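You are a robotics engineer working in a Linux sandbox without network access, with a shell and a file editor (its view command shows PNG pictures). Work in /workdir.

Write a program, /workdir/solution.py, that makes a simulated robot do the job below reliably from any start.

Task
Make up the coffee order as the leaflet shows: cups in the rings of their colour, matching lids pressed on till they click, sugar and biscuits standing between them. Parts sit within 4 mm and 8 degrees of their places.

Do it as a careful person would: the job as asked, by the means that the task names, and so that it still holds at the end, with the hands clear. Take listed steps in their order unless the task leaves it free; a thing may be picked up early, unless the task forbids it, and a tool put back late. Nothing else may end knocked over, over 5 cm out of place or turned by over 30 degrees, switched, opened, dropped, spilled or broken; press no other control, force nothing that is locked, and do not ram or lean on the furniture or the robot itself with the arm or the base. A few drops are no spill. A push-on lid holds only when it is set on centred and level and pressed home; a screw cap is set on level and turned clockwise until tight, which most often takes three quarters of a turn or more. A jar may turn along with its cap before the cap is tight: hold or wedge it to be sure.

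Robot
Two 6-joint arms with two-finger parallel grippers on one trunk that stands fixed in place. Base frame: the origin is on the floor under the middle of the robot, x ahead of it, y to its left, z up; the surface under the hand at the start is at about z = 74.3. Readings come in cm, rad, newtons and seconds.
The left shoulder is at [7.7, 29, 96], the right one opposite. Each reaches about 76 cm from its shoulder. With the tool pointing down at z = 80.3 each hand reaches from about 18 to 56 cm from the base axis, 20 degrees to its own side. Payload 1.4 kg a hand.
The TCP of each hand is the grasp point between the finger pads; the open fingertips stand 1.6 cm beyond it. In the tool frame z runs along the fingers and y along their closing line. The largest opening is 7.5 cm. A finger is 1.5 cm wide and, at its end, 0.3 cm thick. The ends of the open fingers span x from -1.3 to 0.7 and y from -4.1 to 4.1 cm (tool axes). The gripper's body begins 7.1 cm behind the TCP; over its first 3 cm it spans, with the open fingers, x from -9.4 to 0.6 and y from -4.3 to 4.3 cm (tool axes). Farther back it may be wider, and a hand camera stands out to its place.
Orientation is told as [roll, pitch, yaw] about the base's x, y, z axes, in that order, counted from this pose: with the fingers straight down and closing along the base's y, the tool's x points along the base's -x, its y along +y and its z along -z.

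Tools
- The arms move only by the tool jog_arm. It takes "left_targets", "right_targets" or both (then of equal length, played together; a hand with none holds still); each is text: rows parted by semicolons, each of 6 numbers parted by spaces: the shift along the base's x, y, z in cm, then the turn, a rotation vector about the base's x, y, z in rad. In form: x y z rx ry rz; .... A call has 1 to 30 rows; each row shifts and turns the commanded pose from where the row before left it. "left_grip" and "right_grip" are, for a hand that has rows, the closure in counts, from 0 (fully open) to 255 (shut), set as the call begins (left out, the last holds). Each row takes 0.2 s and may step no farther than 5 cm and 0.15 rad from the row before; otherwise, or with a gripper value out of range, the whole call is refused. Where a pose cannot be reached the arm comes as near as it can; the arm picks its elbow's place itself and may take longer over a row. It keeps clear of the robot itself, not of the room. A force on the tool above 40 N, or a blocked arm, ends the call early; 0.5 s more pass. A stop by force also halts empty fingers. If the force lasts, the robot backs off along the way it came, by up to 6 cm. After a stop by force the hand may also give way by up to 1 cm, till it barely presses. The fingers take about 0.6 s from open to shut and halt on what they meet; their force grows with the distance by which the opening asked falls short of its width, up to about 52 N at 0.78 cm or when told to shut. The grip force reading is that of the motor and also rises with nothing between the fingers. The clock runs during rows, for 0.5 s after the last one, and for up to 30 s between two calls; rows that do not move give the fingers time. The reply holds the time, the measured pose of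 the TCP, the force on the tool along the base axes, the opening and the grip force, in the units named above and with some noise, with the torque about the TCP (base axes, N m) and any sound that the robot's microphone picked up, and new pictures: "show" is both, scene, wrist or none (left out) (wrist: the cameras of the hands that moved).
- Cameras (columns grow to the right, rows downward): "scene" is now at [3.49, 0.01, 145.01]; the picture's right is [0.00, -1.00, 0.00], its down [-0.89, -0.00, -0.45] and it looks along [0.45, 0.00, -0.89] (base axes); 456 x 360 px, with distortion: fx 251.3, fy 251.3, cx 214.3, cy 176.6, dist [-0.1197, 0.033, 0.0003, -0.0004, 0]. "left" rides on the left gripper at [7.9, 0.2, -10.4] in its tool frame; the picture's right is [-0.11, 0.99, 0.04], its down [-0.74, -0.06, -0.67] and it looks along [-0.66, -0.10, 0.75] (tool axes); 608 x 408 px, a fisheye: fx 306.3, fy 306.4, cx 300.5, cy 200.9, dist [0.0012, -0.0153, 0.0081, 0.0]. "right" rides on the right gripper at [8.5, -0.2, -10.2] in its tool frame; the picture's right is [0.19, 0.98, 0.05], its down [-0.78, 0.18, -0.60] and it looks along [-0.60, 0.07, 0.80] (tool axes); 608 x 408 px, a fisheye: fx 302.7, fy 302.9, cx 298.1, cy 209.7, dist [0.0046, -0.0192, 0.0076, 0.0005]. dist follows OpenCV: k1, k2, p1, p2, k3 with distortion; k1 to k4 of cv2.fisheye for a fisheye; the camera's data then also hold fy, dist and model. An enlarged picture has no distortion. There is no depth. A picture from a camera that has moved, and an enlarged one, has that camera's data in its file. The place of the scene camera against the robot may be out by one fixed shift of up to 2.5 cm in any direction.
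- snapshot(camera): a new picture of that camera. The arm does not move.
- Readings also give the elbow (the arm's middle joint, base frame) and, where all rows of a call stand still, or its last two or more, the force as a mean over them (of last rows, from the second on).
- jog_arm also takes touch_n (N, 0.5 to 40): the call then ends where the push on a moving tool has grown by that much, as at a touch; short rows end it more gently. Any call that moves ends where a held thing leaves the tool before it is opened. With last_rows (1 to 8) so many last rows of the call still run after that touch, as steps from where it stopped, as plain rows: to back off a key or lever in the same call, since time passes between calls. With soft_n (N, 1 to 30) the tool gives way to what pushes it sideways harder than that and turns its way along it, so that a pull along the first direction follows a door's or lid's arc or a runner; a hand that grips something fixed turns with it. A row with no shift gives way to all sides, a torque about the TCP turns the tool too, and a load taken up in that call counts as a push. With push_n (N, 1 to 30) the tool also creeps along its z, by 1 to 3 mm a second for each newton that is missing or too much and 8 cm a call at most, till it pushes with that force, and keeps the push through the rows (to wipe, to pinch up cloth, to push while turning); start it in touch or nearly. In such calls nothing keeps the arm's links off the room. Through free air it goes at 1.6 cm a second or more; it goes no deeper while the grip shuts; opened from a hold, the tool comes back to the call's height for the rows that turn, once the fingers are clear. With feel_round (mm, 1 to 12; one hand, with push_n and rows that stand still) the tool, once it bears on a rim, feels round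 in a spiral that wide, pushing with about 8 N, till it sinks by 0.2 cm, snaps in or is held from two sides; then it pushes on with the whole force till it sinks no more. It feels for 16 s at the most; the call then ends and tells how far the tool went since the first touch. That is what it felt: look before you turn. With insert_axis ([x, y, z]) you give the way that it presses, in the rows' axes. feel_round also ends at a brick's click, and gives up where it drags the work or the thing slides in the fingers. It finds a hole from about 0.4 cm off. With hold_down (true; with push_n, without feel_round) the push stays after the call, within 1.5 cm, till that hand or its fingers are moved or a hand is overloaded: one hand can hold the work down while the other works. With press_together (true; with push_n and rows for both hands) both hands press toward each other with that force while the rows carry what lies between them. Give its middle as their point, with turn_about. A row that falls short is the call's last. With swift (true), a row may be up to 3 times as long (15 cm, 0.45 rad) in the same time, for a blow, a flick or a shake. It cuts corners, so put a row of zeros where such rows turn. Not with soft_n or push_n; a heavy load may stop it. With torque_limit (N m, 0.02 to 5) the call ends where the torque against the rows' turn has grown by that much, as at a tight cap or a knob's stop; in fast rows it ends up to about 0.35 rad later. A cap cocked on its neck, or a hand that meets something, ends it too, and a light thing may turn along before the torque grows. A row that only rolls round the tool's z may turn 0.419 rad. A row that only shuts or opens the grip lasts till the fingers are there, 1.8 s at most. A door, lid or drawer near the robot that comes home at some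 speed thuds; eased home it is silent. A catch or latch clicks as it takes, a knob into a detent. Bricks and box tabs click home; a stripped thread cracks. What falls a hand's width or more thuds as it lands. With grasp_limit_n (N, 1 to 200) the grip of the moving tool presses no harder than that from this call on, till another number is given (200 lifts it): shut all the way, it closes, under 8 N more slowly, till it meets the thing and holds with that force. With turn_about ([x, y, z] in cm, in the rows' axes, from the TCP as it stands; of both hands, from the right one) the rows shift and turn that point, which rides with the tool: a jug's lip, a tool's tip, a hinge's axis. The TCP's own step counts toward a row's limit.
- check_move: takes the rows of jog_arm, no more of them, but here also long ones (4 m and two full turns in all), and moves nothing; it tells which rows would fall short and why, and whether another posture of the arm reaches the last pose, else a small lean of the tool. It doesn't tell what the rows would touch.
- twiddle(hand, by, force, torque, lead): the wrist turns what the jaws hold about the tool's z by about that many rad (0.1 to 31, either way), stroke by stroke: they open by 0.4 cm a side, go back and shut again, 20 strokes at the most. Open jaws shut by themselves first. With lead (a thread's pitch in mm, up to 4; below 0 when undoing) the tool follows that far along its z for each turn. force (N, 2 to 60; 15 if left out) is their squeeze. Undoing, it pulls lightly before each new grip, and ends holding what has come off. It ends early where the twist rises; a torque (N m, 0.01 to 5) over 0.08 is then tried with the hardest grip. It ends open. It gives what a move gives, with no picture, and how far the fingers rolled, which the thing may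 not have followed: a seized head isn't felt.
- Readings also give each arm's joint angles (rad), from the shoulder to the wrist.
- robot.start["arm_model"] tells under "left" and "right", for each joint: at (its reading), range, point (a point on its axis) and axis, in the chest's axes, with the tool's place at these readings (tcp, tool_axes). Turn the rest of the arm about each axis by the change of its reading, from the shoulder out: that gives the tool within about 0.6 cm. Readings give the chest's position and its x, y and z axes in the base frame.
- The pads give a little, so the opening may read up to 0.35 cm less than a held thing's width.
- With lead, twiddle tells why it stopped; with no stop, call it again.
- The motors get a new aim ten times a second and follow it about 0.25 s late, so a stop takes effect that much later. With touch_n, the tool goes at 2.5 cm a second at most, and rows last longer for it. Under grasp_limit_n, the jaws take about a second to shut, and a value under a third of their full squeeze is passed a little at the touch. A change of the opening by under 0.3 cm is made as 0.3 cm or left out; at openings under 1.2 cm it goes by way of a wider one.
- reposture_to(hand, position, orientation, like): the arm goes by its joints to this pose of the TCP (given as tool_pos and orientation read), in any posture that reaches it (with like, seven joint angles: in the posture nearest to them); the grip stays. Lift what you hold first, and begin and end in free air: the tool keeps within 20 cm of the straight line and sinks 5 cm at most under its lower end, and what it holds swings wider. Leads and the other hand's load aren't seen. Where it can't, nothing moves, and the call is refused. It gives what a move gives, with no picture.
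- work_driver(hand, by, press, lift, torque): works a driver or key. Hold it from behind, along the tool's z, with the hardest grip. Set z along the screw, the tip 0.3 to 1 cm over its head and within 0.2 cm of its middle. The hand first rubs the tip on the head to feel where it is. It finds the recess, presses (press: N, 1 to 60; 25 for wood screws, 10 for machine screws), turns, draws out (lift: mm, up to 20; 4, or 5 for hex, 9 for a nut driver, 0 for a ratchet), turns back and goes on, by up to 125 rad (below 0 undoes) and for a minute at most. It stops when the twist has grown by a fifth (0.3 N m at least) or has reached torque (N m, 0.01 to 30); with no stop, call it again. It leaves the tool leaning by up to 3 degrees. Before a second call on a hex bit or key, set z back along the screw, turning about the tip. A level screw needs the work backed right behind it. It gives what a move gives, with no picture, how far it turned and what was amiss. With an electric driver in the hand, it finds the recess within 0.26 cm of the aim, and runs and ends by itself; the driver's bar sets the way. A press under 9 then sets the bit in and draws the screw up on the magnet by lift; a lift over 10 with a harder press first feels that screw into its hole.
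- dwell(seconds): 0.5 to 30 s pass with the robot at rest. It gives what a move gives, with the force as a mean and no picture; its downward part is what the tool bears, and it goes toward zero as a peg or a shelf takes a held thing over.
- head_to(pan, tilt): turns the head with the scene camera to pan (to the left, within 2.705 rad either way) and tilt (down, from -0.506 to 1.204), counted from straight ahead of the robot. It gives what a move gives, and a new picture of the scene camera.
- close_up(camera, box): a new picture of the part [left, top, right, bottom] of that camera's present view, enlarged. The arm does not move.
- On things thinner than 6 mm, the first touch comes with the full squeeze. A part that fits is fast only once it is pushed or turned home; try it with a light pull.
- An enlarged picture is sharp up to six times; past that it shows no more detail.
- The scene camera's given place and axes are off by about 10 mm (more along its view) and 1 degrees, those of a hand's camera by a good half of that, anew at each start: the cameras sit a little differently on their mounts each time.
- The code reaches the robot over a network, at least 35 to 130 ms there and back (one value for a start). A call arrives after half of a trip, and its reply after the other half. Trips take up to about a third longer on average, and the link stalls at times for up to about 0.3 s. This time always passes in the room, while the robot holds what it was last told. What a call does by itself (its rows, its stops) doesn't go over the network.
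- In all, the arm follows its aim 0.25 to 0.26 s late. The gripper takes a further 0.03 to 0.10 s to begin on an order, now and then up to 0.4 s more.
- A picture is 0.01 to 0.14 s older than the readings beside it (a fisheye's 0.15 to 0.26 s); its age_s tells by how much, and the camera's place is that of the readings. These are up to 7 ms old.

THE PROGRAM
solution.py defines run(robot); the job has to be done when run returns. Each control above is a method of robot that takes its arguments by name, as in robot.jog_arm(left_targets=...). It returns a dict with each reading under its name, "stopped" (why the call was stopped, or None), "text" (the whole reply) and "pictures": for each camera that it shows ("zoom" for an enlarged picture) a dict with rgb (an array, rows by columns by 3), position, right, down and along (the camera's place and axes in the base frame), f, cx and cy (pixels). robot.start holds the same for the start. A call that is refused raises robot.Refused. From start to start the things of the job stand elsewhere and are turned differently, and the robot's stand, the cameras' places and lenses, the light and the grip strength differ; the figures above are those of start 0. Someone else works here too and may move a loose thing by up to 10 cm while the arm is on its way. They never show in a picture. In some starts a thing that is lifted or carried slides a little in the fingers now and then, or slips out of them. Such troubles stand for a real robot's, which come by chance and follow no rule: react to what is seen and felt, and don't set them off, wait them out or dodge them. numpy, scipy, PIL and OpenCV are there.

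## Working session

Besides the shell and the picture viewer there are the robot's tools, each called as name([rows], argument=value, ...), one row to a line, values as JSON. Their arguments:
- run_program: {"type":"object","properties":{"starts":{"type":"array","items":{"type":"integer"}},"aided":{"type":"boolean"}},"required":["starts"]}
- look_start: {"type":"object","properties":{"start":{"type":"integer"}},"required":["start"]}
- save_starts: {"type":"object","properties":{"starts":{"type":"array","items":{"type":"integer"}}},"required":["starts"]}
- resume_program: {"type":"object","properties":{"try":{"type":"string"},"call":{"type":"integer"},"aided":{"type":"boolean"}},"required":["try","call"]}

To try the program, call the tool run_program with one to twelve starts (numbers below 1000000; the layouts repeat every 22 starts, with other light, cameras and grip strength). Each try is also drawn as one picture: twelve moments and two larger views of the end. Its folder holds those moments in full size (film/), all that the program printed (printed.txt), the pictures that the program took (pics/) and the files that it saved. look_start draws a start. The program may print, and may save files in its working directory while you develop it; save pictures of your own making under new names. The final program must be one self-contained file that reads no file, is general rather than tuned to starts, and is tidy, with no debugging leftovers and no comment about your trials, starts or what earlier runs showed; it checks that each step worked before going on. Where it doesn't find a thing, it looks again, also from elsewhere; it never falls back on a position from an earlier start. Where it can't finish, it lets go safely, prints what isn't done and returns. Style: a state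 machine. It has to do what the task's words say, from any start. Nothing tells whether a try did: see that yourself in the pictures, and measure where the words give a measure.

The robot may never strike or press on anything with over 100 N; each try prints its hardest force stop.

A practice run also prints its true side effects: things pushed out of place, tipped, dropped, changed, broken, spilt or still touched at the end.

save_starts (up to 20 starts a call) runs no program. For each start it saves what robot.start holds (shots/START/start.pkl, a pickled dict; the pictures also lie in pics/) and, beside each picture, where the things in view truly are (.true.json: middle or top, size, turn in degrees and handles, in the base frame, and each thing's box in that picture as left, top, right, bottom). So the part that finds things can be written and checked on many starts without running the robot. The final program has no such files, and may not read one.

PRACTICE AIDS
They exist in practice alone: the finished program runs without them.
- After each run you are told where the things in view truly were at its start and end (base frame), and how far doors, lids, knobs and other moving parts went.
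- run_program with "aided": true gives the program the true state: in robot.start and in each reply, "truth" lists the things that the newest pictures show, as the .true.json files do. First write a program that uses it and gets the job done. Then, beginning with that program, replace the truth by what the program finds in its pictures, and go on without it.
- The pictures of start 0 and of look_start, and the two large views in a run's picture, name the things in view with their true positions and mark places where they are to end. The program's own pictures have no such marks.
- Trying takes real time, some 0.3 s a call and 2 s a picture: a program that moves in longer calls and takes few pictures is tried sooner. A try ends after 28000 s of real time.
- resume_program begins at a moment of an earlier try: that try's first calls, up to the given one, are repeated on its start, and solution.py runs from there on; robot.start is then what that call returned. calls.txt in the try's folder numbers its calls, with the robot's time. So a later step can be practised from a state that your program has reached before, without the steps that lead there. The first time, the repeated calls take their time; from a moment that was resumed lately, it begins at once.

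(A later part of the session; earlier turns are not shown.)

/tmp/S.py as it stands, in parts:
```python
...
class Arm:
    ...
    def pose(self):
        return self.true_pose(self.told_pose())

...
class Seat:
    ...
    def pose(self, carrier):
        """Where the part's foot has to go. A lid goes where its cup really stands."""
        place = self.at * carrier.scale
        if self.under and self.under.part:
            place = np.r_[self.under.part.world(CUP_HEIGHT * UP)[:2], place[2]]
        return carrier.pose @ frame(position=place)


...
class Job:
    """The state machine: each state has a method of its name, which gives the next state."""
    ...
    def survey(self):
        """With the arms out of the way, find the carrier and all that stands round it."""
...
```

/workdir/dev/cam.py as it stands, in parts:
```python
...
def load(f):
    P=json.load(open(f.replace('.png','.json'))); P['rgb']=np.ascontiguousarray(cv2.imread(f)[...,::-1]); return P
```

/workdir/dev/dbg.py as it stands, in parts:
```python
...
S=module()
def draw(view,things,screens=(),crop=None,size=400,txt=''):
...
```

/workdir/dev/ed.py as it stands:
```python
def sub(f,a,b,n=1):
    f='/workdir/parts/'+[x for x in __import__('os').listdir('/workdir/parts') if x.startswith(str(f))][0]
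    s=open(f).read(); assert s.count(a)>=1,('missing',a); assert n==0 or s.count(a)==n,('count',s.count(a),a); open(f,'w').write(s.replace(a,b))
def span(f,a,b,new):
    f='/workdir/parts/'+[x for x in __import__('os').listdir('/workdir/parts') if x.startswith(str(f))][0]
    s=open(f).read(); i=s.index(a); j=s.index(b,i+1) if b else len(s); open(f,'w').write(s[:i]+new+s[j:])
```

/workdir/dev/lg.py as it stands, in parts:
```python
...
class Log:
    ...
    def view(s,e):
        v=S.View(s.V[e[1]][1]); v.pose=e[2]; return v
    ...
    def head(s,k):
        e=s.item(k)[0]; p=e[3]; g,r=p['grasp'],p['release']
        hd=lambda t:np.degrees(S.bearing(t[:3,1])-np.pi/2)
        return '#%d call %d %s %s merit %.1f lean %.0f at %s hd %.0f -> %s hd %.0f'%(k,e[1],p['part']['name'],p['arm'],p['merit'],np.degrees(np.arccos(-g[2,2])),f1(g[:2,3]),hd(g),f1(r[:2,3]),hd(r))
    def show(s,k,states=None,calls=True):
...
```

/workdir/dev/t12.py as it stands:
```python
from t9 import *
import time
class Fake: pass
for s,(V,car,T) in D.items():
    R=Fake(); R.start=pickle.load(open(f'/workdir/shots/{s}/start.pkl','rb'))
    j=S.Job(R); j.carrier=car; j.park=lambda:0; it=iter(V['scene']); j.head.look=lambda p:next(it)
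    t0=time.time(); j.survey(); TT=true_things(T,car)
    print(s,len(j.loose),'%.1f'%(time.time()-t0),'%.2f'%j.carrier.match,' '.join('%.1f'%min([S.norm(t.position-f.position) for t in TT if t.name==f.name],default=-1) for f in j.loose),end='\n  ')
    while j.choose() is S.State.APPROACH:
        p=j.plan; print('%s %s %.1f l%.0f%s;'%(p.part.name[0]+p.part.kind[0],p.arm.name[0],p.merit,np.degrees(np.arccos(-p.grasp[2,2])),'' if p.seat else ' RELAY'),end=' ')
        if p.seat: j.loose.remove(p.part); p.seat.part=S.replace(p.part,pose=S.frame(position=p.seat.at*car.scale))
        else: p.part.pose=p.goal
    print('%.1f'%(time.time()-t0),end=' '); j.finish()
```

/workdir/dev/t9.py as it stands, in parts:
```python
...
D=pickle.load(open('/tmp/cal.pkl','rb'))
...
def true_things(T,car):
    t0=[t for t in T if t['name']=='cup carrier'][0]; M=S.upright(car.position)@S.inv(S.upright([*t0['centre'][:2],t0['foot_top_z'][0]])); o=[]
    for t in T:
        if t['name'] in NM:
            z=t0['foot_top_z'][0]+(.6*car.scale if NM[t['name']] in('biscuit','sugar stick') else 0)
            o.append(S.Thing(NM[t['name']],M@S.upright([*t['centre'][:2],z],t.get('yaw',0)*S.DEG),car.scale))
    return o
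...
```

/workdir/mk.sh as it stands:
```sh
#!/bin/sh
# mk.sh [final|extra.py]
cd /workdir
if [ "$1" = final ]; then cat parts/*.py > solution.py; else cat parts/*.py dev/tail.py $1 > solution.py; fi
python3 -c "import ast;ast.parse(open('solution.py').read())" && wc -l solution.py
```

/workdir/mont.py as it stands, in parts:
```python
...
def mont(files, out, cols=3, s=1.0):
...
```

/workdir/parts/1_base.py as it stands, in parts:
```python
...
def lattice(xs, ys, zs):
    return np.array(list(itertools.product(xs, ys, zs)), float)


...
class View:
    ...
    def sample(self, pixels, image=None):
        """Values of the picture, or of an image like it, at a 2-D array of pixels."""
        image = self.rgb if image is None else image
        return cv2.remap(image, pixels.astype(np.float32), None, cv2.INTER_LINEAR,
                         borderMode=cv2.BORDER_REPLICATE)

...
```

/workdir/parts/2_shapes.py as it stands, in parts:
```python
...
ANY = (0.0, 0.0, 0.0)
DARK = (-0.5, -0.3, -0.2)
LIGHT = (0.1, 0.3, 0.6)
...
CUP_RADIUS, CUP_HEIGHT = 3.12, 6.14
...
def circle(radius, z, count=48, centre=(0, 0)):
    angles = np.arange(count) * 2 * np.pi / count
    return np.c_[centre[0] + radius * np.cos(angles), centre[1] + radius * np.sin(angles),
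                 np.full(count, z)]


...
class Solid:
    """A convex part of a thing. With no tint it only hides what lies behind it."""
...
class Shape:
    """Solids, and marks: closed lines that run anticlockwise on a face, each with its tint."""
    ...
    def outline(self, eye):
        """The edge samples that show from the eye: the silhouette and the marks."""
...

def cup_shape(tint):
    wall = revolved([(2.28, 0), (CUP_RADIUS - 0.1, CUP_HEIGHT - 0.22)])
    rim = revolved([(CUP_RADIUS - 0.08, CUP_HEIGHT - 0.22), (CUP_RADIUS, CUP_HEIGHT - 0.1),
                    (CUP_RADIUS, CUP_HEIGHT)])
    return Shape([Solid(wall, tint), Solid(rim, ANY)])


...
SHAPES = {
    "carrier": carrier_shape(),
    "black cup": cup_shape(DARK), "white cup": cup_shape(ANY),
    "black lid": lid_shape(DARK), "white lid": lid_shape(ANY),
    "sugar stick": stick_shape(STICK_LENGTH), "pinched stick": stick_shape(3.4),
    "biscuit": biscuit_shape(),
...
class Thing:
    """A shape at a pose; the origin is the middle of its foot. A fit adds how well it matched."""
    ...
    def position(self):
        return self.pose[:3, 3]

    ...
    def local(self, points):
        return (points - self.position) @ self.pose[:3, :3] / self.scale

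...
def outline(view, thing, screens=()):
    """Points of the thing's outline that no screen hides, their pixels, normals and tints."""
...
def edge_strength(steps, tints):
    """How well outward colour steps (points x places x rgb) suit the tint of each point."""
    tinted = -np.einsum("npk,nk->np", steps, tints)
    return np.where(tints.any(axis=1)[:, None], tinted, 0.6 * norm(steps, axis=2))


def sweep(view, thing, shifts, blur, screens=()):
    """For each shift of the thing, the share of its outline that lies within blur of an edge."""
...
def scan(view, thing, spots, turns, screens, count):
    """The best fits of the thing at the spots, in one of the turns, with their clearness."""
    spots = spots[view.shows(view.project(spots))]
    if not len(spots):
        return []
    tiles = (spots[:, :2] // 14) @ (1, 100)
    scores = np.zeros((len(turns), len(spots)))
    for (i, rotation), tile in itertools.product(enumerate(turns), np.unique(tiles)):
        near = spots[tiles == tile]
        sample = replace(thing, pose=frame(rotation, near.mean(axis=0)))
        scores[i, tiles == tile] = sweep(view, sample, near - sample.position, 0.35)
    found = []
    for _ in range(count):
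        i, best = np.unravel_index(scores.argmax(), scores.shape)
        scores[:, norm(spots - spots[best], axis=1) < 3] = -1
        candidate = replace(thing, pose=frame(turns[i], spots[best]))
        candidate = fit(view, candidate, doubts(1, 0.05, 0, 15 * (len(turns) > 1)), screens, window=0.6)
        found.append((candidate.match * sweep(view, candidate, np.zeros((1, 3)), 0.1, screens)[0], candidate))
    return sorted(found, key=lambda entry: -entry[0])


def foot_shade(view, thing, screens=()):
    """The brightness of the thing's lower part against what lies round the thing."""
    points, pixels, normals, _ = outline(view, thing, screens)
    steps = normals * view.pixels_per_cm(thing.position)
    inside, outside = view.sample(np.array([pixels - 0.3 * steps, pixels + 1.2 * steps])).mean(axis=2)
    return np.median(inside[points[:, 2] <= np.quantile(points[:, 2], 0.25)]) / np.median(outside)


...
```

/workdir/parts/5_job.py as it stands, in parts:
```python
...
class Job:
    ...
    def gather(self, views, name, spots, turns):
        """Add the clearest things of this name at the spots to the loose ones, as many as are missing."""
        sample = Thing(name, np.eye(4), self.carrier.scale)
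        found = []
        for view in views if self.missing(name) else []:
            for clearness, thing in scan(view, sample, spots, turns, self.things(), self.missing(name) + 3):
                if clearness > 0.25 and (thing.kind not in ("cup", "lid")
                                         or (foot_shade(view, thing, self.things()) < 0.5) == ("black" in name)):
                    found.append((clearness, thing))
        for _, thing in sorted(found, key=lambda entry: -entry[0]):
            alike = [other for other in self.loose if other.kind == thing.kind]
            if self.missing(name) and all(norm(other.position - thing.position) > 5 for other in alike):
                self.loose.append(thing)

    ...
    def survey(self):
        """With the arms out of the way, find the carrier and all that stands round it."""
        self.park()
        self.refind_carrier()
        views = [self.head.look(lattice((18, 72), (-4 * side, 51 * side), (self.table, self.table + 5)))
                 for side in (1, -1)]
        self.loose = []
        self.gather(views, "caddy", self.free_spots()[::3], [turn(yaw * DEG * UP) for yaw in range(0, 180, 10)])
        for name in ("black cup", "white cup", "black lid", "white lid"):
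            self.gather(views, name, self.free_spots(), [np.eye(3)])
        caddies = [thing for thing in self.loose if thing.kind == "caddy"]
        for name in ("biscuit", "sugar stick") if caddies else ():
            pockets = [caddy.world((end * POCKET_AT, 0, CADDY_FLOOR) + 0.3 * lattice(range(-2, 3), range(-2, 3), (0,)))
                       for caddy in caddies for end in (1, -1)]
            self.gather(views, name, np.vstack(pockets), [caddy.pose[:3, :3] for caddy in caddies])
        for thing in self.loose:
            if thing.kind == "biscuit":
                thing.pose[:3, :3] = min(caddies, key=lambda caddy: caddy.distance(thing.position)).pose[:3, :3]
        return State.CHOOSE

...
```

```bash
cd /workdir/dev && export OMP_NUM_THREADS=1 && python3 - <<'E'
from ed import *
sub(2,'''    return Shape([Solid(wall, tint), Solid(rim, ANY)])''','''    lip = [(circle(CUP_RADIUS - 0.08, CUP_HEIGHT - 0.22), LIGHT)] if tint == DARK else []
    return Shape([Solid(wall, tint), Solid(rim, ANY)], lip)''')
sub(5,'("black cup", "white cup", "black lid", "white lid")','("black cup", "black lid", "white cup", "white lid")')
E
cat > t17.py <<'E'
from t9 import *
class Fake: pass
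sc=S.scan
for s,(V,car,T) in D.items():
    R=Fake(); R.start=pickle.load(open(f'/workdir/shots/{s}/start.pkl','rb')); TT=true_things(T,car); O={}
    def scan(view,th,*a):
        F=sc(view,th,*a)
        for c,f in F:
            if c<.15: continue
            ok=min([S.norm(t.position-f.position) for t in TT if t.name==f.name],default=0)<.8
            O.setdefault(th.name,[]).append((c,('*' if ok else '')+'%.2f'%c+('(%.1f)'%S.foot_shade(view,f,a[2]) if f.kind in('cup','lid') else '')))
        return F
    S.scan=scan
    j=S.Job(R); j.carrier=car; j.park=lambda:0; it=iter(V['scene']); j.head.look=lambda p:next(it); j.survey()
    print(s,' | '.join(k[0]+k.split()[-1][0]+' '+' '.join(x for c,x in sorted(v)[::-1][:4 if k[0] in 'w' else 3]) for k,v in O.items()))
E
python3 t17.py
```

```text
2 cc *0.59 *0.49 *0.24 | bc *0.77(0.0) *0.54(0.0) 0.29(1.0) | bl *0.99(0.1) *0.99(0.1) 0.24(0.8) | wc *0.88(0.9) *0.74(0.7) 0.34(0.7) 0.31(0.6) | wl *0.77(1.3) *0.72(1.3) 0.36(1.3) 0.31(0.4) | bb *0.85 *0.85 *0.85 | ss *0.87 *0.63
3 cc *0.56 *0.48 *0.20 | bc *0.66(0.1) *0.56(0.1) 0.19(0.7) | bl *0.99(0.2) *0.93(0.3) 0.29(0.9) | wc *0.90(0.8) *0.87(0.9) 0.32(0.8) 0.30(1.1) | wl *0.71(1.4) *0.68(1.2) 0.32(0.6) 0.26(0.7) | bb *0.85 *0.85 *0.85 | ss *0.95 *0.67
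4 cc *0.46 *0.38 *0.16 | bc *0.63(0.1) *0.58(0.1) 0.21(0.7) | bl *0.85(0.1) *0.71(0.1) 0.26(0.3) | wc *0.95(1.0) *0.88(1.1) 0.25(1.7) 0.25(1.2) | wl *0.77(2.0) *0.73(1.5) 0.34(0.4) 0.29(0.9) | bb *0.67 *0.51 *0.50 | ss *0.82 *0.82 *0.82
5 cc *0.50 *0.43 *0.18 | bc *0.60(0.0) 0.35(0.4) 0.33(1.0) | bl *1.00(0.1) *0.98(0.1) 0.27(0.8) | wc 0.72(0.0) *0.55(0.7) 0.45(1.1) 0.38(1.1) | wl 0.86(1.1) *0.78(1.1) *0.78(1.0) 0.68(1.5) | bb *0.66 *0.61 *0.61 | ss *0.78 *0.57
6 cc *0.64 *0.48 *0.22 | bc *0.69(0.0) *0.58(0.0) 0.33(0.9) | bl *0.99(0.1) *0.98(0.0) 0.36(0.7) | wc *0.67(0.7) *0.47(0.5) 0.40(1.6) 0.40(1.0) | wl *0.73(1.2) *0.68(1.1) 0.53(1.2) 0.41(0.7) | bb *0.69 *0.69 *0.69 | ss *0.91 *0.90 *0.90
8 cc *0.66 *0.55 *0.20 | bc *0.76(0.1) *0.69(0.1) 0.25(0.8) | bl *0.99(0.1) *0.99(0.1) 0.21(0.5) | wc *0.77(0.7) *0.76(0.8) 0.27(1.7) 0.26(1.1) | wl *0.73(1.3) *0.68(1.2) 0.39(0.3) 0.37(1.8) | bb *0.86 *0.86 *0.86 | ss *0.95 *0.72
```

```bash
cd /workdir/dev && export OMP_NUM_THREADS=1 && python3 - <<'E'
from ed import *
sub(2,'''    lip = [(circle(CUP_RADIUS - 0.08, CUP_HEIGHT - 0.22), LIGHT)] if tint == DARK else []
    return Shape([Solid(wall, tint), Solid(rim, ANY)], lip)''','''    return Shape([Solid(wall, ANY), Solid(rim, ANY)])''')
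sub(2,'def cup_shape(tint)','def cup_shape()')
sub(2,'"black cup": cup_shape(DARK), "white cup": cup_shape(ANY)','"black cup": cup_shape(), "white cup": cup_shape()')
sub(5,'< 0.5) == ("black" in name)','< (0.3 if thing.kind == "cup" else 0.6)) == ("black" in name)')
E
python3 t17.py | sed 's/ | bb.*//'
```

```text
2 cc *0.59 *0.49 *0.24 | bc 0.88(0.9) *0.81(0.0) 0.74(0.7) | bl *0.99(0.1) *0.99(0.1) 0.24(0.8) | wc *0.88(0.9) *0.74(0.7) 0.34(0.7) 0.31(0.6) | wl *0.77(1.3) *0.72(1.3) 0.36(1.3) 0.31(0.4)
3 cc *0.56 *0.48 *0.20 | bc 0.90(0.8) 0.87(0.9) *0.85(0.1) | bl *0.99(0.2) *0.93(0.3) 0.29(0.9) | wc *0.90(0.8) *0.87(0.9) 0.32(0.8) 0.30(1.1) | wl *0.71(1.4) *0.68(1.2) 0.32(0.6) 0.30(0.7)
4 cc *0.46 *0.38 *0.16 | bc 0.95(1.0) 0.88(1.1) *0.85(0.1) | bl *0.85(0.1) *0.71(0.1) 0.26(0.3) | wc *0.95(1.0) *0.88(1.1) 0.25(1.7) 0.25(1.2) | wl *0.77(2.0) *0.73(1.5) 0.34(0.4) 0.29(0.9)
5 cc *0.50 *0.43 *0.18 | bc *0.72(0.0) *0.58(0.0) 0.55(0.7) | bl *1.00(0.1) *0.98(0.1) 0.33(0.7) | wc *0.55(0.7) *0.46(0.6) 0.45(1.1) 0.38(1.1) | wl *0.78(1.1) *0.78(1.0) 0.53(0.3) 0.49(1.5)
6 cc *0.64 *0.48 *0.22 | bc 0.67(0.7) *0.64(0.0) 0.56(1.0) | bl *0.99(0.1) *0.98(0.0) 0.36(0.7) | wc *0.67(0.7) *0.47(0.5) 0.38(1.6) 0.38(1.0) | wl *0.73(1.2) *0.68(1.1) 0.38(1.0) 0.35(0.8)
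8 cc *0.66 *0.55 *0.20 | bc *0.78(0.1) *0.78(0.0) 0.77(0.7) | bl *0.99(0.1) *0.99(0.1) 0.21(0.5) | wc *0.77(0.7) *0.76(0.8) 0.27(1.7) 0.26(1.1) | wl *0.73(1.3) *0.68(1.2) 0.39(0.3) 0.37(1.8)
```

```bash
cd /workdir/dev && export OMP_NUM_THREADS=1 && python3 - <<'E'
from ed import *
sub(2,'''        found.append((candidate.match * sweep(view, candidate, np.zeros((1, 3)), 0.1, screens)[0], candidate))
    return sorted(found, key=lambda entry: -entry[0])
''','''        if candidate.seen > 12:
            found.append((clearness(view, candidate, screens), candidate))
    return found


def clearness(view, thing, screens=()):
    """How sharply the outline stands out, from 0 to 1; each third of it has to show."""
    points, pixels, normals, tints = outline(view, thing, screens)
    inside, outside = view.sample(np.array([pixels - 1.5 * normals, pixels + 1.5 * normals]))
    strength = np.tanh(edge_strength((outside - inside)[:, None], tints)[:, 0] / 15)
    thirds = [max(part.mean(), 0) for part in np.array_split(strength[points[:, 2].argsort()], 3)]
    return thing.match * np.sqrt(min(thirds) * np.mean(thirds))
''')
sub(5,'for clearness, thing in scan','for score, thing in scan')
sub(5,'if clearness > 0.25','if score > 0.25')
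sub(5,'append((clearness, thing))','append((score, thing))')
E
python3 t17.py | sed 's/ | bc[^|]*|/ |/'
```

```text
2 cc *0.65 *0.49 *0.29 | bl *1.00(0.1) *1.00(0.1) 0.30(0.8) | wc *0.89(0.9) *0.75(0.7) 0.38(0.7) 0.34(0.6) | wl *0.78(1.3) *0.73(1.3) 0.38(1.3) 0.31(0.4) | bb *0.96 *0.91 *0.91 | ss *0.92 *0.66
3 cc *0.53 *0.43 *0.18 | bl *1.00(0.2) *0.94(0.3) 0.35(0.9) | wc *0.93(0.8) *0.92(0.9) 0.35(0.8) 0.35(1.1) | wl *0.72(1.4) *0.68(1.2) 0.32(0.7) 0.26(1.1) | bb *0.90 *0.90 *0.90 | ss *0.99 *0.70
4 cc *0.51 *0.33 *0.20 | bl *0.88(0.1) *0.54(0.1) 0.25(0.7) | wc *0.98(1.0) *0.89(1.1) 0.25(1.7) 0.24(1.6) | wl *0.76(2.0) *0.74(1.5) 0.34(0.4) 0.32(0.9) | bb *0.76 *0.56 *0.55 | ss *0.90 *0.89 *0.89
5 cc *0.51 *0.47 *0.21 | bl *1.00(0.1) *0.98(0.1) 0.38(0.7) | wc *0.57(0.7) *0.53(0.6) 0.52(1.1) 0.40(1.1) | wl *0.80(1.0) *0.77(1.1) 0.54(1.5) 0.47(0.7) | bb *0.75 *0.62 *0.62 | ss *0.84 *0.57
6 cc *0.67 *0.53 *0.26 | bl *1.00(0.1) *0.99(0.0) 0.44(0.7) | wc *0.76(0.7) *0.50(0.5) 0.47(1.6) 0.34(0.9) | wl *0.76(1.2) *0.68(1.1) 0.46(1.0) 0.43(0.8) | bb *0.75 *0.75 *0.75 | ss *0.97 *0.95 *0.95
8 cc *0.66 *0.55 *0.17 | bl *1.00(0.1) *0.99(0.1) 0.19(0.8) | wc *0.81(0.8) *0.75(0.7) 0.28(1.7) 0.28(1.1) | wl *0.76(1.3) *0.72(1.2) 0.41(0.3) 0.39(1.8) | bb *0.93 *0.91 *0.91 | ss *0.99 *0.76
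```

```bash
cd /workdir/dev && export OMP_NUM_THREADS=1 && python3 - <<'E'
from t9 import *
ims=[]
for s in(5,6):
    V,car,T=D[s]; v=V['scene'][2]
    sp=S.lattice(np.arange(18,60,.5),-np.arange(10,56,.5),[car.position[2]])
    F=sorted(S.scan(v,S.Thing('white cup',np.eye(4),car.scale),sp,[np.eye(3)],[car],5),key=lambda e:-e[0])
    ims+=[draw(v,[f],[car],crop=1.5,size=300,txt='%.2f m%.2f'%(c,f.match)) for c,f in F[:4]]
mont(ims,'/workdir/v/a.png',4)
E
```

```text
(no output)
```

View /workdir/v/a.png

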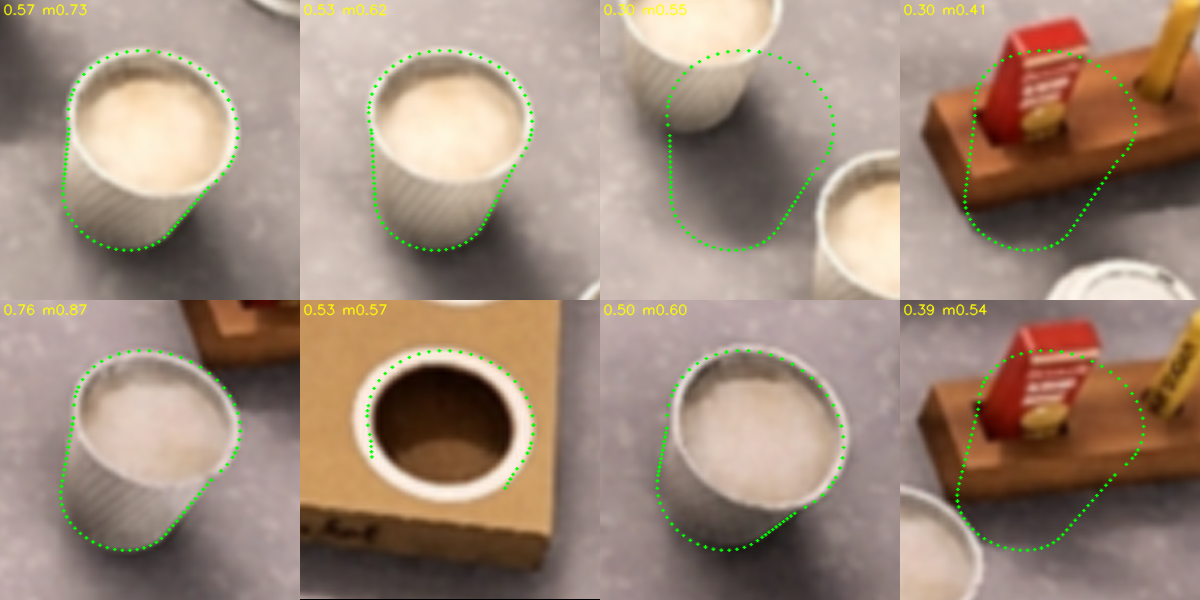

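```bash
cd /workdir/dev && export OMP_NUM_THREADS=1 && python3 - <<'E'
from ed import *
sub(2,'Solid(rim, ANY)])','Solid(rim, LIGHT)])')
sub(2,'''    return thing.match * np.sqrt(min(thirds) * np.mean(thirds))''','''    share = len(points) / len(SHAPES[thing.name].outline(thing.local(view.pose[:3, 3])))
    return thing.match * np.sqrt(min(thirds) * np.mean(thirds) * share)''')
E
python3 t17.py | sed 's/ | bb.*//'; python3 t12.py; /workdir/mk.sh
```

```text
2 cc *0.65 *0.49 *0.29 | bc 0.89(0.9) 0.76(0.7) 0.38(2.6) | bl *1.00(0.1) *1.00(0.1) 0.29(0.6) | wc *0.89(0.9) *0.76(0.7) 0.38(2.6) 0.27(1.1) | wl 0.78(1.3) *0.78(1.3) *0.73(1.3) 0.56(1.0)
3 cc *0.53 *0.43 *0.18 | bc 0.92(0.8) 0.91(0.9) *0.84(0.1) | bl *1.00(0.2) *0.94(0.3) 0.32(0.9) | wc *0.92(0.8) *0.91(0.9) 0.25(0.8) 0.22(0.8) | wl *0.72(1.4) *0.68(1.2) 0.45(1.1) 0.25(1.1)
4 cc *0.51 *0.33 *0.20 | bc 0.98(1.0) *0.91(0.1) *0.90(0.1) | bl *0.88(0.1) *0.54(0.1) 0.25(0.7) | wc *0.98(1.0) *0.89(1.1) 0.24(1.7) 0.24(0.3) | wl *0.76(2.0) *0.74(1.5) 0.34(0.4) 0.30(1.3)
5 cc *0.51 *0.47 *0.21 | bc 0.78(0.8) 0.33(0.4) 0.30(1.4) | bl *1.00(0.1) *0.98(0.1) 0.38(0.7) | wc *0.78(0.8) 0.33(0.4) 0.30(1.4) 0.24(1.2) | wl *0.80(1.0) *0.77(1.1) 0.69(1.5) 0.62(1.1)
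6 cc *0.67 *0.53 *0.26 | bc 0.32(1.5) 0.31(1.0) 0.28(1.0) | bl *1.00(0.1) *0.99(0.0) 0.41(0.8) | wc 0.32(1.5) 0.31(1.0) 0.28(1.0) 0.26(0.7) | wl 0.80(1.3) *0.76(1.2) 0.72(1.4) 0.57(1.2)
8 cc *0.66 *0.55 *0.17 | bc 0.80(0.8) *0.80(0.1) 0.75(0.7) | bl *1.00(0.1) *0.99(0.1) 0.19(0.8) | wc *0.80(0.8) *0.75(0.7) 0.21(0.8) 0.20(1.6) | wl *0.76(1.3) *0.72(1.2) 0.70(0.9) 0.41(0.3)
2 12 1.7 1.00 -1.0 -1.0 0.0 0.0 0.2 0.1 53.0 0.2 0.1 0.2 0.1 0.2
  wc r 1.9 l20; wc r 1.1 l34; wl l 2.0 l20; wl r 1.3 l30; ss l 2.0 l20; ss r 1.3 l30; bb l 1.7 l20; bb r 1.1 l34; 3.9 Not done: black cup, black lid, black cup, black lid
3 13 1.7 0.99 -1.0 -1.0 0.3 0.2 0.2 0.3 0.4 0.6 0.6 0.5 0.4 0.5 0.4
  bc l 1.3 l30; wc r 2.0 l20; wc r 2.0 l20; bl l 1.7 l25; wl r 2.0 l20; wl r 2.0 l20; ss r 1.1 l34; ss l 1.1 l34; bb l 1.1 l34; 4.4 Not done: black cup, black lid, biscuit
4 14 1.7 0.99 -1.0 -1.0 0.2 0.2 0.1 0.1 0.0 0.0 0.1 0.1 0.2 0.1 0.1 0.1
  wc r 2.0 l20; wc l 1.7 l25; bc l 2.0 l20; bc l 1.9 l20; wl r 2.0 l20; wl r 1.5 l20; bl l 2.0 l20; bl l 1.8 l20; ss l 2.0 l20; ss r 1.9 l20; bb l 1.7 l20; bb r 1.3 l15; 3.4 The order is made up.
5 12 1.7 1.00 -1.0 -1.0 0.1 0.2 0.2 1.3 0.1 0.1 0.1 0.0 0.1 0.1
  wc r 1.3 l30; wc l 1.1 l34; wl r 1.3 l30; wl r 0.6 l38; ss r 1.4 l25; ss l 1.3 l30; bb r 1.6 l25; bb l 1.3 l30; 6.2 Not done: black cup, black lid, black cup, black lid
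6 12 1.7 1.00 -1.0 -1.0 0.2 0.2 43.3 8.4 12.6 0.0 0.0 0.1 0.2 0.0
  wc r 1.7 l20; wc l 1.3 l30; wl r 2.0 l20; wl r 1.8 l20; ss r 2.0 l20; ss l 1.3 l30; bb r 1.2 l30; bb l 1.1 l34; 4.2 Not done: black cup, black lid, black cup, black lid
8 13 1.7 0.99 -1.0 -1.0 0.2 0.2 0.2 0.1 0.2 0.3 0.3 0.3 0.2 0.2 0.2
  wc r 2.0 l20; wc r 2.0 l20; bc l 2.0 l20; wl r 2.0 l20; wl r 1.5 l20; bl l 2.0 l20; ss l 2.0 l20; ss r 1.8 l20; bb l 1.7 l20; bb r 1.5 l15; 2.7 Not done: black cup, black lid
1404 solution.py
```

```bash
cd /workdir/dev && export OMP_NUM_THREADS=1 && python3 - <<'E'
from ed import *
sub(2,'Solid(rim, LIGHT)])','Solid(rim, ANY)])')
E
python3 t17.py | sed 's/ | bb.*//;s/ cc.*| wc/ wc/'; /workdir/mk.sh
```

```text
2 wc *0.89(0.9) *0.75(0.7) 0.33(0.6) 0.32(1.0) | wl *0.78(1.3) *0.73(1.3) 0.38(1.3) 0.26(2.0)
3 wc *0.93(0.8) *0.92(0.9) 0.35(1.1) 0.33(0.8) | wl *0.72(1.4) *0.68(1.2) 0.25(1.1) 0.24(0.7)
4 wc *0.98(1.0) *0.89(1.1) 0.25(1.7) 0.24(1.6) | wl *0.76(2.0) *0.74(1.5) 0.34(0.4) 0.30(1.3)
5 wc *0.57(0.7) *0.53(0.6) 0.38(1.1) 0.33(1.0) | wl *0.80(1.0) *0.77(1.1) 0.42(0.7) 0.42(1.5)
6 wc *0.76(0.7) *0.50(0.5) 0.41(1.6) 0.33(0.9) | wl *0.76(1.2) *0.68(1.1) 0.46(1.0) 0.40(0.8)
8 wc *0.81(0.8) *0.75(0.7) 0.28(1.7) 0.28(1.1) | wl *0.76(1.3) *0.72(1.2) 0.41(0.3) 0.36(1.8)
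1404 solution.py
```

run_program(starts=[0,1,2,3,5,7,8,9], aided=true)

```text
start 0: the program ran to its end; ended at 817 s after 734 calls; force stops 4, the hardest at 46 N; side effects: none; picture: runs/009_start0/film.png
truly, at the start (base frame, cm): cup carrier middle [36.4, -2.5, 75.8], turned -16.0 degrees; black piccolo cup middle [26.2, 21.5, 77.4], turned -111.0 degrees; black piccolo cup middle [38.2, 18.6, 77.4], turned -131.0 degrees; white piccolo cup middle [30.1, -21.4, 77.4], turned -76.0 degrees; white piccolo cup middle [40.7, -23.2, 77.4], turned -111.0 degrees; wrapped biscuit middle [55.5, 23.0, 78.6], turned 103.0 degrees; sugar stick middle [54.1, 29.0, 78.7]; wrapped biscuit middle [54.0, -27.8, 78.6], turned 73.0 degrees; sugar stick middle [53.1, -33.9, 78.7]; black piccolo lid middle [34.5, 34.2, 75.1], turned -78.0 degrees; black piccolo lid middle [45.3, 30.6, 75.1], turned -50.0 degrees; white piccolo lid middle [25.1, -34.5, 75.1], turned -20.0 degrees; white piccolo lid middle [36.5, -37.2, 75.1], turned 7.0 degrees; sugar caddy middle [54.8, 25.8, 75.6], turned -77.0 degrees; sugar caddy middle [53.6, -30.7, 75.6], turned -99.0 degrees; leaflet middle [67.3, -2.8, 87.7], turned -99.0 degrees
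truly, at the end (base frame, cm): cup carrier middle [36.7, -2.9, 75.8], turned -15.0 degrees; black piccolo cup middle [27.7, -5.5, 77.9], turned -111.0 degrees; black piccolo cup middle [30.5, 3.8, 77.9], turned -160.0 degrees; white piccolo cup middle [43.3, -9.4, 77.9], turned -92.0 degrees; white piccolo cup middle [45.8, -0.4, 77.9], turned -84.0 degrees; wrapped biscuit middle [35.1, -9.1, 78.4], turned -15.0 degrees; sugar stick middle [39.3, -4.2, 77.9]; wrapped biscuit middle [38.5, 3.3, 78.4], turned 165.0 degrees; sugar stick middle [36.9, -4.4, 78.4]; black piccolo lid middle [27.7, -5.5, 81.3], turned -146.0 degrees; black piccolo lid middle [23.4, 11.2, 75.1], turned -101.0 degrees; white piccolo lid middle [43.3, -9.4, 81.3], turned 82.0 degrees; white piccolo lid middle [45.8, -0.4, 81.3], turned 58.0 degrees
The order is made up.
calls 734 views 228 real 1167 cpu 37

start 1: the program ran to its end; ended at 673 s after 522 calls; force stops 0; side effects: none; picture: runs/009_start1/film.png
truly, at the start (base frame, cm): cup carrier middle [46.8, 9.0, 74.6], turned -96.0 degrees; black piccolo cup middle [32.0, 23.4, 76.1], turned -79.0 degrees; black piccolo cup middle [46.7, 28.8, 76.1], turned -94.0 degrees; white piccolo cup middle [32.3, -15.5, 76.1], turned -87.0 degrees; white piccolo cup middle [39.5, -18.3, 76.1], turned -111.0 degrees; wrapped biscuit middle [60.5, 31.5, 77.1], turned 132.0 degrees; sugar stick middle [56.6, 35.7, 77.2]; wrapped biscuit middle [61.7, -10.7, 77.1], turned 96.0 degrees; sugar stick middle [62.3, -16.3, 77.2]; black piccolo lid middle [32.7, 36.3, 73.9], turned -48.0 degrees; black piccolo lid middle [46.5, 38.5, 73.9], turned -71.0 degrees; white piccolo lid middle [40.4, -27.8, 73.9], turned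 -25.0 degrees; white piccolo lid middle [50.1, -28.4, 73.9], turned 67.0 degrees; sugar caddy middle [58.7, 33.4, 74.4], turned -48.0 degrees; sugar caddy middle [62.0, -13.3, 74.4], turned -84.0 degrees
truly, at the end (base frame, cm): cup carrier middle [46.9, 9.0, 74.6], turned -96.0 degrees; black piccolo cup middle [43.3, 16.7, 76.4], turned -59.0 degrees; black piccolo cup middle [52.0, 15.8, 76.4], turned -109.0 degrees; white piccolo cup middle [50.6, 1.3, 76.4], turned -61.0 degrees; white piccolo cup middle [41.8, 2.1, 76.4], turned -88.0 degrees; wrapped biscuit middle [52.8, 8.4, 76.9], turned 84.0 degrees; sugar stick middle [49.2, 9.0, 76.6]; wrapped biscuit middle [41.1, 9.7, 76.9], turned 84.0 degrees; sugar stick middle [44.7, 9.0, 76.8]; black piccolo lid middle [43.3, 16.7, 79.7], turned -93.0 degrees; black piccolo lid middle [52.0, 15.8, 79.7], turned -102.0 degrees; white piccolo lid middle [41.8, 2.1, 79.7], turned 14.0 degrees; white piccolo lid middle [50.6, 1.3, 79.7], turned 101.0 degrees
The order is made up.
calls 522 views 156 real 869 cpu 35

start 2: the program ran to its end; ended at 843 s after 682 calls; force stops 0; side effects: none; picture: runs/009_start2/film.png
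truly, at the start (base frame, cm): cup carrier middle [41.7, 6.3, 74.6], turned 90.0 degrees; black piccolo cup middle [30.7, 27.8, 76.1], turned 67.0 degrees; black piccolo cup middle [45.8, 25.5, 76.1], turned -69.0 degrees; white piccolo cup middle [40.6, -13.7, 76.1], turned -80.0 degrees; white piccolo cup middle [49.0, -13.6, 76.1], turned -92.0 degrees; wrapped biscuit middle [58.5, 28.5, 77.1], turned 115.0 degrees; sugar stick middle [56.2, 33.6, 77.2]; wrapped biscuit middle [63.5, -13.1, 77.1], turned 88.0 degrees; sugar stick middle [63.3, -18.7, 77.2]; black piccolo lid middle [33.1, 39.9, 74.0], turned -65.0 degrees; black piccolo lid middle [51.1, 45.0, 74.0], turned -62.0 degrees; white piccolo lid middle [40.9, -24.9, 74.0], turned -52.0 degrees; white piccolo lid middle [55.6, -27.4, 74.0], turned 100.0 degrees; sugar caddy middle [63.4, -15.7, 74.4], turned -92.0 degrees
truly, at the end (base frame, cm): cup carrier middle [41.7, 6.4, 74.6], turned 90.0 degrees; black piccolo cup middle [46.0, -0.8, 76.5], turned 68.0 degrees; black piccolo cup middle [37.3, -0.6, 76.5], turned -108.0 degrees; white piccolo cup middle [37.5, 13.9, 76.5], turned -57.0 degrees; white piccolo cup middle [46.1, 13.8, 76.5], turned -65.0 degrees; wrapped biscuit middle [47.4, 6.4, 76.9], turned 90.0 degrees; sugar stick middle [41.9, 3.7, 76.5]; wrapped biscuit middle [36.1, 6.6, 76.9], turned 90.0 degrees; sugar stick middle [45.4, 9.8, 76.5]; black piccolo lid middle [46.0, -0.8, 79.6], turned -135.0 degrees; black piccolo lid middle [37.3, -0.6, 79.6], turned -125.0 degrees; white piccolo lid middle [46.1, 13.8, 79.6], turned -14.0 degrees; white piccolo lid middle [37.5, 13.9, 79.6], turned 152.0 degrees
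The order is made up.
calls 682 views 182 real 1113 cpu 39

start 3: the program ran to its end; ended at 655 s after 545 calls; force stops 0; side effects: none; picture: runs/009_start3/film.png
truly, at the start (base frame, cm): cup carrier middle [42.6, 0.1, 75.3], turned -175.0 degrees; black piccolo cup middle [36.1, 23.3, 76.8], turned -85.0 degrees; black piccolo cup middle [59.6, 15.6, 76.8], turned -60.0 degrees; white piccolo cup middle [31.6, -16.5, 76.8], turned -106.0 degrees; white piccolo cup middle [43.8, -19.2, 76.8], turned -37.0 degrees; wrapped biscuit middle [64.9, 26.1, 77.9], turned 86.0 degrees; sugar stick middle [65.1, 31.8, 78.0]; wrapped biscuit middle [66.2, -17.5, 77.9], turned 66.0 degrees; sugar stick middle [63.8, -22.7, 78.0]; black piccolo lid middle [41.4, 37.2, 74.6], turned 138.0 degrees; black piccolo lid middle [50.1, 27.3, 74.6], turned -92.0 degrees; white piccolo lid middle [39.4, -34.4, 74.6], turned -22.0 degrees; white piccolo lid middle [56.0, -32.3, 74.6], turned 60.0 degrees; sugar caddy middle [65.1, -19.9, 75.1], turned -114.0 degrees
truly, at the end (base frame, cm): cup carrier middle [42.7, 0.1, 75.3], turned -176.0 degrees; black piccolo cup middle [50.0, 4.9, 77.2], turned -107.0 degrees; black piccolo cup middle [50.4, -3.9, 77.2], turned -86.0 degrees; white piccolo cup middle [35.1, 3.8, 77.2], turned -87.0 degrees; white piccolo cup middle [35.8, -4.7, 77.2], turned -14.0 degrees; wrapped biscuit middle [43.1, -5.7, 77.7], turned 4.0 degrees; sugar stick middle [43.1, 1.9, 77.6]; wrapped biscuit middle [66.2, -17.5, 77.9], turned 66.0 degrees; sugar stick middle [42.8, -2.2, 77.6]; black piccolo lid middle [50.4, -3.9, 80.5], turned 86.0 degrees; black piccolo lid middle [50.0, 4.9, 80.5], turned -118.0 degrees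; white piccolo lid middle [35.8, -4.7, 80.5], turned 25.0 degrees; white piccolo lid middle [35.1, 3.8, 80.5], turned 111.0 degrees
Not done: biscuit
calls 545 views 162 real 896 cpu 36

start 5: the program ran to its end; ended at 769 s after 611 calls; force stops 0; side effects: none; picture: runs/009_start5/film.png
truly, at the start (base frame, cm): cup carrier middle [46.0, 8.2, 75.1], turned 92.0 degrees; black piccolo cup middle [28.5, 25.2, 76.6], turned -66.0 degrees; black piccolo cup middle [36.9, 26.6, 76.6], turned -77.0 degrees; white piccolo cup middle [40.6, -18.8, 76.6], turned -69.0 degrees; white piccolo cup middle [50.0, -12.4, 76.6], turned -80.0 degrees; wrapped biscuit middle [61.6, 31.4, 77.7], turned 80.0 degrees; sugar stick middle [62.6, 37.1, 77.8]; wrapped biscuit middle [59.8, -23.6, 77.7], turned 107.0 degrees; sugar stick middle [61.4, -29.1, 77.8]; black piccolo lid middle [31.6, 39.0, 74.4], turned -94.0 degrees; black piccolo lid middle [48.5, 27.6, 74.4], turned -22.0 degrees; white piccolo lid middle [35.7, -28.1, 74.4], turned 22.0 degrees; white piccolo lid middle [51.4, -27.0, 74.4], turned 50.0 degrees; sugar caddy middle [62.1, 34.1, 74.9], turned -100.0 degrees
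truly, at the end (base frame, cm): cup carrier middle [45.9, 8.3, 75.1], turned 93.0 degrees; black piccolo cup middle [50.5, 1.2, 77.0], turned -39.0 degrees; black piccolo cup middle [41.9, 0.5, 77.0], turned -110.0 degrees; white piccolo cup middle [49.9, 16.0, 77.0], turned -33.0 degrees; white piccolo cup middle [41.1, 15.2, 77.0], turned -50.0 degrees; wrapped biscuit middle [51.6, 8.7, 77.5], turned 93.0 degrees; sugar stick middle [49.3, 8.5, 77.0]; wrapped biscuit middle [40.0, 8.1, 77.5], turned 93.0 degrees; sugar stick middle [43.6, 8.1, 77.3]; black piccolo lid middle [50.5, 1.2, 80.2], turned -170.0 degrees; black piccolo lid middle [41.9, 0.5, 80.2], turned -58.0 degrees; white piccolo lid middle [41.1, 15.2, 80.2], turned 70.0 degrees; white piccolo lid middle [49.9, 16.0, 80.2], turned 92.0 degrees
The order is made up.
calls 611 views 166 real 1022 cpu 39

start 7: the program ran to its end; ended at 700 s after 574 calls; force stops 1, the hardest at 40 N; side effects: none; picture: runs/009_start7/film.png
truly, at the start (base frame, cm): cup carrier middle [33.3, 4.8, 75.2], turned -177.0 degrees; black piccolo cup middle [21.8, 23.5, 76.8], turned -96.0 degrees; black piccolo cup middle [36.4, 20.4, 76.8], turned -83.0 degrees; white piccolo cup middle [29.4, -17.5, 76.8], turned -80.0 degrees; white piccolo cup middle [37.9, -16.8, 76.8], turned -120.0 degrees; wrapped biscuit middle [52.6, 25.4, 77.9], turned 76.0 degrees; sugar stick middle [54.0, 31.2, 78.0]; wrapped biscuit middle [47.4, -26.0, 77.9], turned 75.0 degrees; sugar stick middle [45.9, -31.8, 78.0]; black piccolo lid middle [31.6, 36.1, 74.5], turned -142.0 degrees; black piccolo lid middle [44.2, 33.3, 74.5], turned -65.0 degrees; white piccolo lid middle [26.0, -31.3, 74.5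], turned -13.0 degrees; white piccolo lid middle [34.9, -34.8, 74.5], turned 41.0 degrees; sugar caddy middle [53.3, 28.1, 75.0], turned -104.0 degrees; sugar caddy middle [46.7, -28.7, 75.0], turned -105.0 degrees; leaflet middle [66.2, 0.4, 87.9], turned -100.0 degrees
truly, at the end (base frame, cm): cup carrier middle [33.5, 4.8, 75.1], turned -178.0 degrees; black piccolo cup middle [41.1, 9.5, 77.1], turned -96.0 degrees; black piccolo cup middle [41.4, 0.4, 77.1], turned -106.0 degrees; white piccolo cup middle [25.7, 9.0, 77.1], turned -56.0 degrees; white piccolo cup middle [25.9, 0.0, 77.1], turned -75.0 degrees; wrapped biscuit middle [33.6, -1.5, 77.7], turned 2.0 degrees; sugar stick middle [33.3, 6.6, 77.2]; wrapped biscuit middle [33.1, 11.1, 77.7], turned -178.0 degrees; sugar stick middle [32.9, 2.5, 77.5]; black piccolo lid middle [41.1, 9.5, 80.6], turned 150.0 degrees; black piccolo lid middle [41.4, 0.4, 80.6], turned -110.0 degrees; white piccolo lid middle [25.7, 9.0, 80.6], turned 115.0 degrees; white piccolo lid middle [25.9, 0.0, 80.6], turned 106.0 degrees; sugar caddy middle [46.6, -28.7, 75.0], turned -104.0 degrees
The order is made up.
calls 574 views 168 real 938 cpu 42

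start 8: the program ran to its end; ended at 638 s after 505 calls; force stops 0; side effects: none; picture: runs/009_start8/film.png
truly, at the start (base frame, cm): cup carrier middle [39.1, 3.1, 74.7], turned -96.0 degrees; black piccolo cup middle [30.8, 25.0, 76.4], turned 127.0 degrees; black piccolo cup middle [44.4, 24.6, 76.4], turned -85.0 degrees; white piccolo cup middle [32.4, -16.3, 76.4], turned -65.0 degrees; white piccolo cup middle [41.7, -16.9, 76.4], turned -10.0 degrees; wrapped biscuit middle [56.0, 30.4, 77.6], turned -94.0 degrees; sugar stick middle [55.8, 36.9, 77.7]; wrapped biscuit middle [53.6, -19.0, 77.6], turned 88.0 degrees; sugar stick middle [54.1, -25.4, 77.7]; black piccolo lid middle [31.1, 38.7, 73.9], turned -22.0 degrees; black piccolo lid middle [45.4, 35.1, 73.9], turned -58.0 degrees; white piccolo lid middle [27.4, -29.8, 73.9], turned 31.0 degrees; white piccolo lid middle [44.1, -33.7, 73.9], turned 52.0 degrees; sugar caddy middle [55.9, 33.4, 74.4], turned -88.0 degrees; sugar caddy middle [53.8, -22.0, 74.4], turned -86.0 degrees; leaflet middle [68.4, 2.9, 86.9], turned -90.0 degrees
truly, at the end (base frame, cm): cup carrier middle [39.3, 3.3, 74.7], turned -96.0 degrees; black piccolo cup middle [36.0, 23.2, 76.4], turned 128.0 degrees; black piccolo cup middle [45.2, 11.0, 76.8], turned -103.0 degrees; white piccolo cup middle [43.3, -5.5, 76.8], turned -58.0 degrees; white piccolo cup middle [33.5, -4.4, 76.8], turned 2.0 degrees; wrapped biscuit middle [46.1, 2.6, 77.3], turned -96.0 degrees; sugar stick middle [41.4, 3.0, 77.1]; wrapped biscuit middle [32.7, 4.0, 77.3], turned 84.0 degrees; sugar stick middle [38.6, 6.2, 77.0]; black piccolo lid middle [31.1, 38.7, 73.9], turned -22.0 degrees; black piccolo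 lid middle [45.2, 11.0, 80.5], turned -91.0 degrees; white piccolo lid middle [33.5, -4.4, 80.5], turned 134.0 degrees; white piccolo lid middle [43.3, -5.5, 80.5], turned 90.0 degrees
Not done: black cup, black lid
calls 505 views 145 real 835 cpu 37

start 9: the program ran to its end; ended at 809 s after 718 calls; force stops 1, the hardest at 41 N; side effects: none; picture: runs/009_start9/film.png
truly, at the start (base frame, cm): cup carrier middle [37.1, 0.4, 74.9], turned 176.0 degrees; black piccolo cup middle [31.0, 26.3, 76.5], turned -24.0 degrees; black piccolo cup middle [43.2, 24.8, 76.5], turned -90.0 degrees; white piccolo cup middle [27.3, -18.0, 76.5], turned -87.0 degrees; white piccolo cup middle [44.4, -17.3, 76.5], turned -14.0 degrees; wrapped biscuit middle [53.6, 20.3, 77.6], turned -87.0 degrees; sugar stick middle [54.2, 26.2, 77.7]; wrapped biscuit middle [52.9, -20.9, 77.6], turned 117.0 degrees; sugar stick middle [55.6, -26.2, 77.7]; black piccolo lid middle [31.4, 34.6, 74.2], turned -48.0 degrees; black piccolo lid middle [52.0, 38.5, 74.2], turned -4.0 degrees; white piccolo lid middle [26.6, -26.9, 74.2], turned -9.0 degrees; white piccolo lid middle [36.1, -28.1, 74.2], turned 113.0 degrees; sugar caddy middle [53.9, 23.1, 74.7], turned -96.0 degrees; leaflet middle [70.2, 5.8, 85.9], turned -93.0 degrees; sugar caddy middle [54.2, -23.4, 74.7], turned -63.0 degrees
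truly, at the end (base frame, cm): cup carrier middle [36.2, 2.3, 74.9], turned 170.0 degrees; black piccolo cup middle [44.6, 5.4, 76.9], turned -35.0 degrees; black piccolo cup middle [43.1, -3.6, 76.9], turned -130.0 degrees; white piccolo cup middle [27.7, -0.8, 76.9], turned -79.0 degrees; white piccolo cup middle [29.2, 8.2, 76.9], turned 19.0 degrees; wrapped biscuit middle [35.2, -3.7, 77.4], turned 175.0 degrees; sugar stick middle [36.3, -1.6, 76.9]; wrapped biscuit middle [37.3, 8.5, 77.4], turned 171.0 degrees; sugar stick middle [36.5, 4.2, 77.1]; black piccolo lid middle [44.6, 5.4, 80.2], turned -134.0 degrees; black piccolo lid middle [43.1, -3.6, 80.2], turned -62.0 degrees; white piccolo lid middle [27.7, -0.8, 80.2], turned -17.0 degrees; white piccolo lid middle [29.2, 8.2, 80.2], turned 163.0 degrees
The order is made up.
calls 718 views 228 real 1191 cpu 37
```

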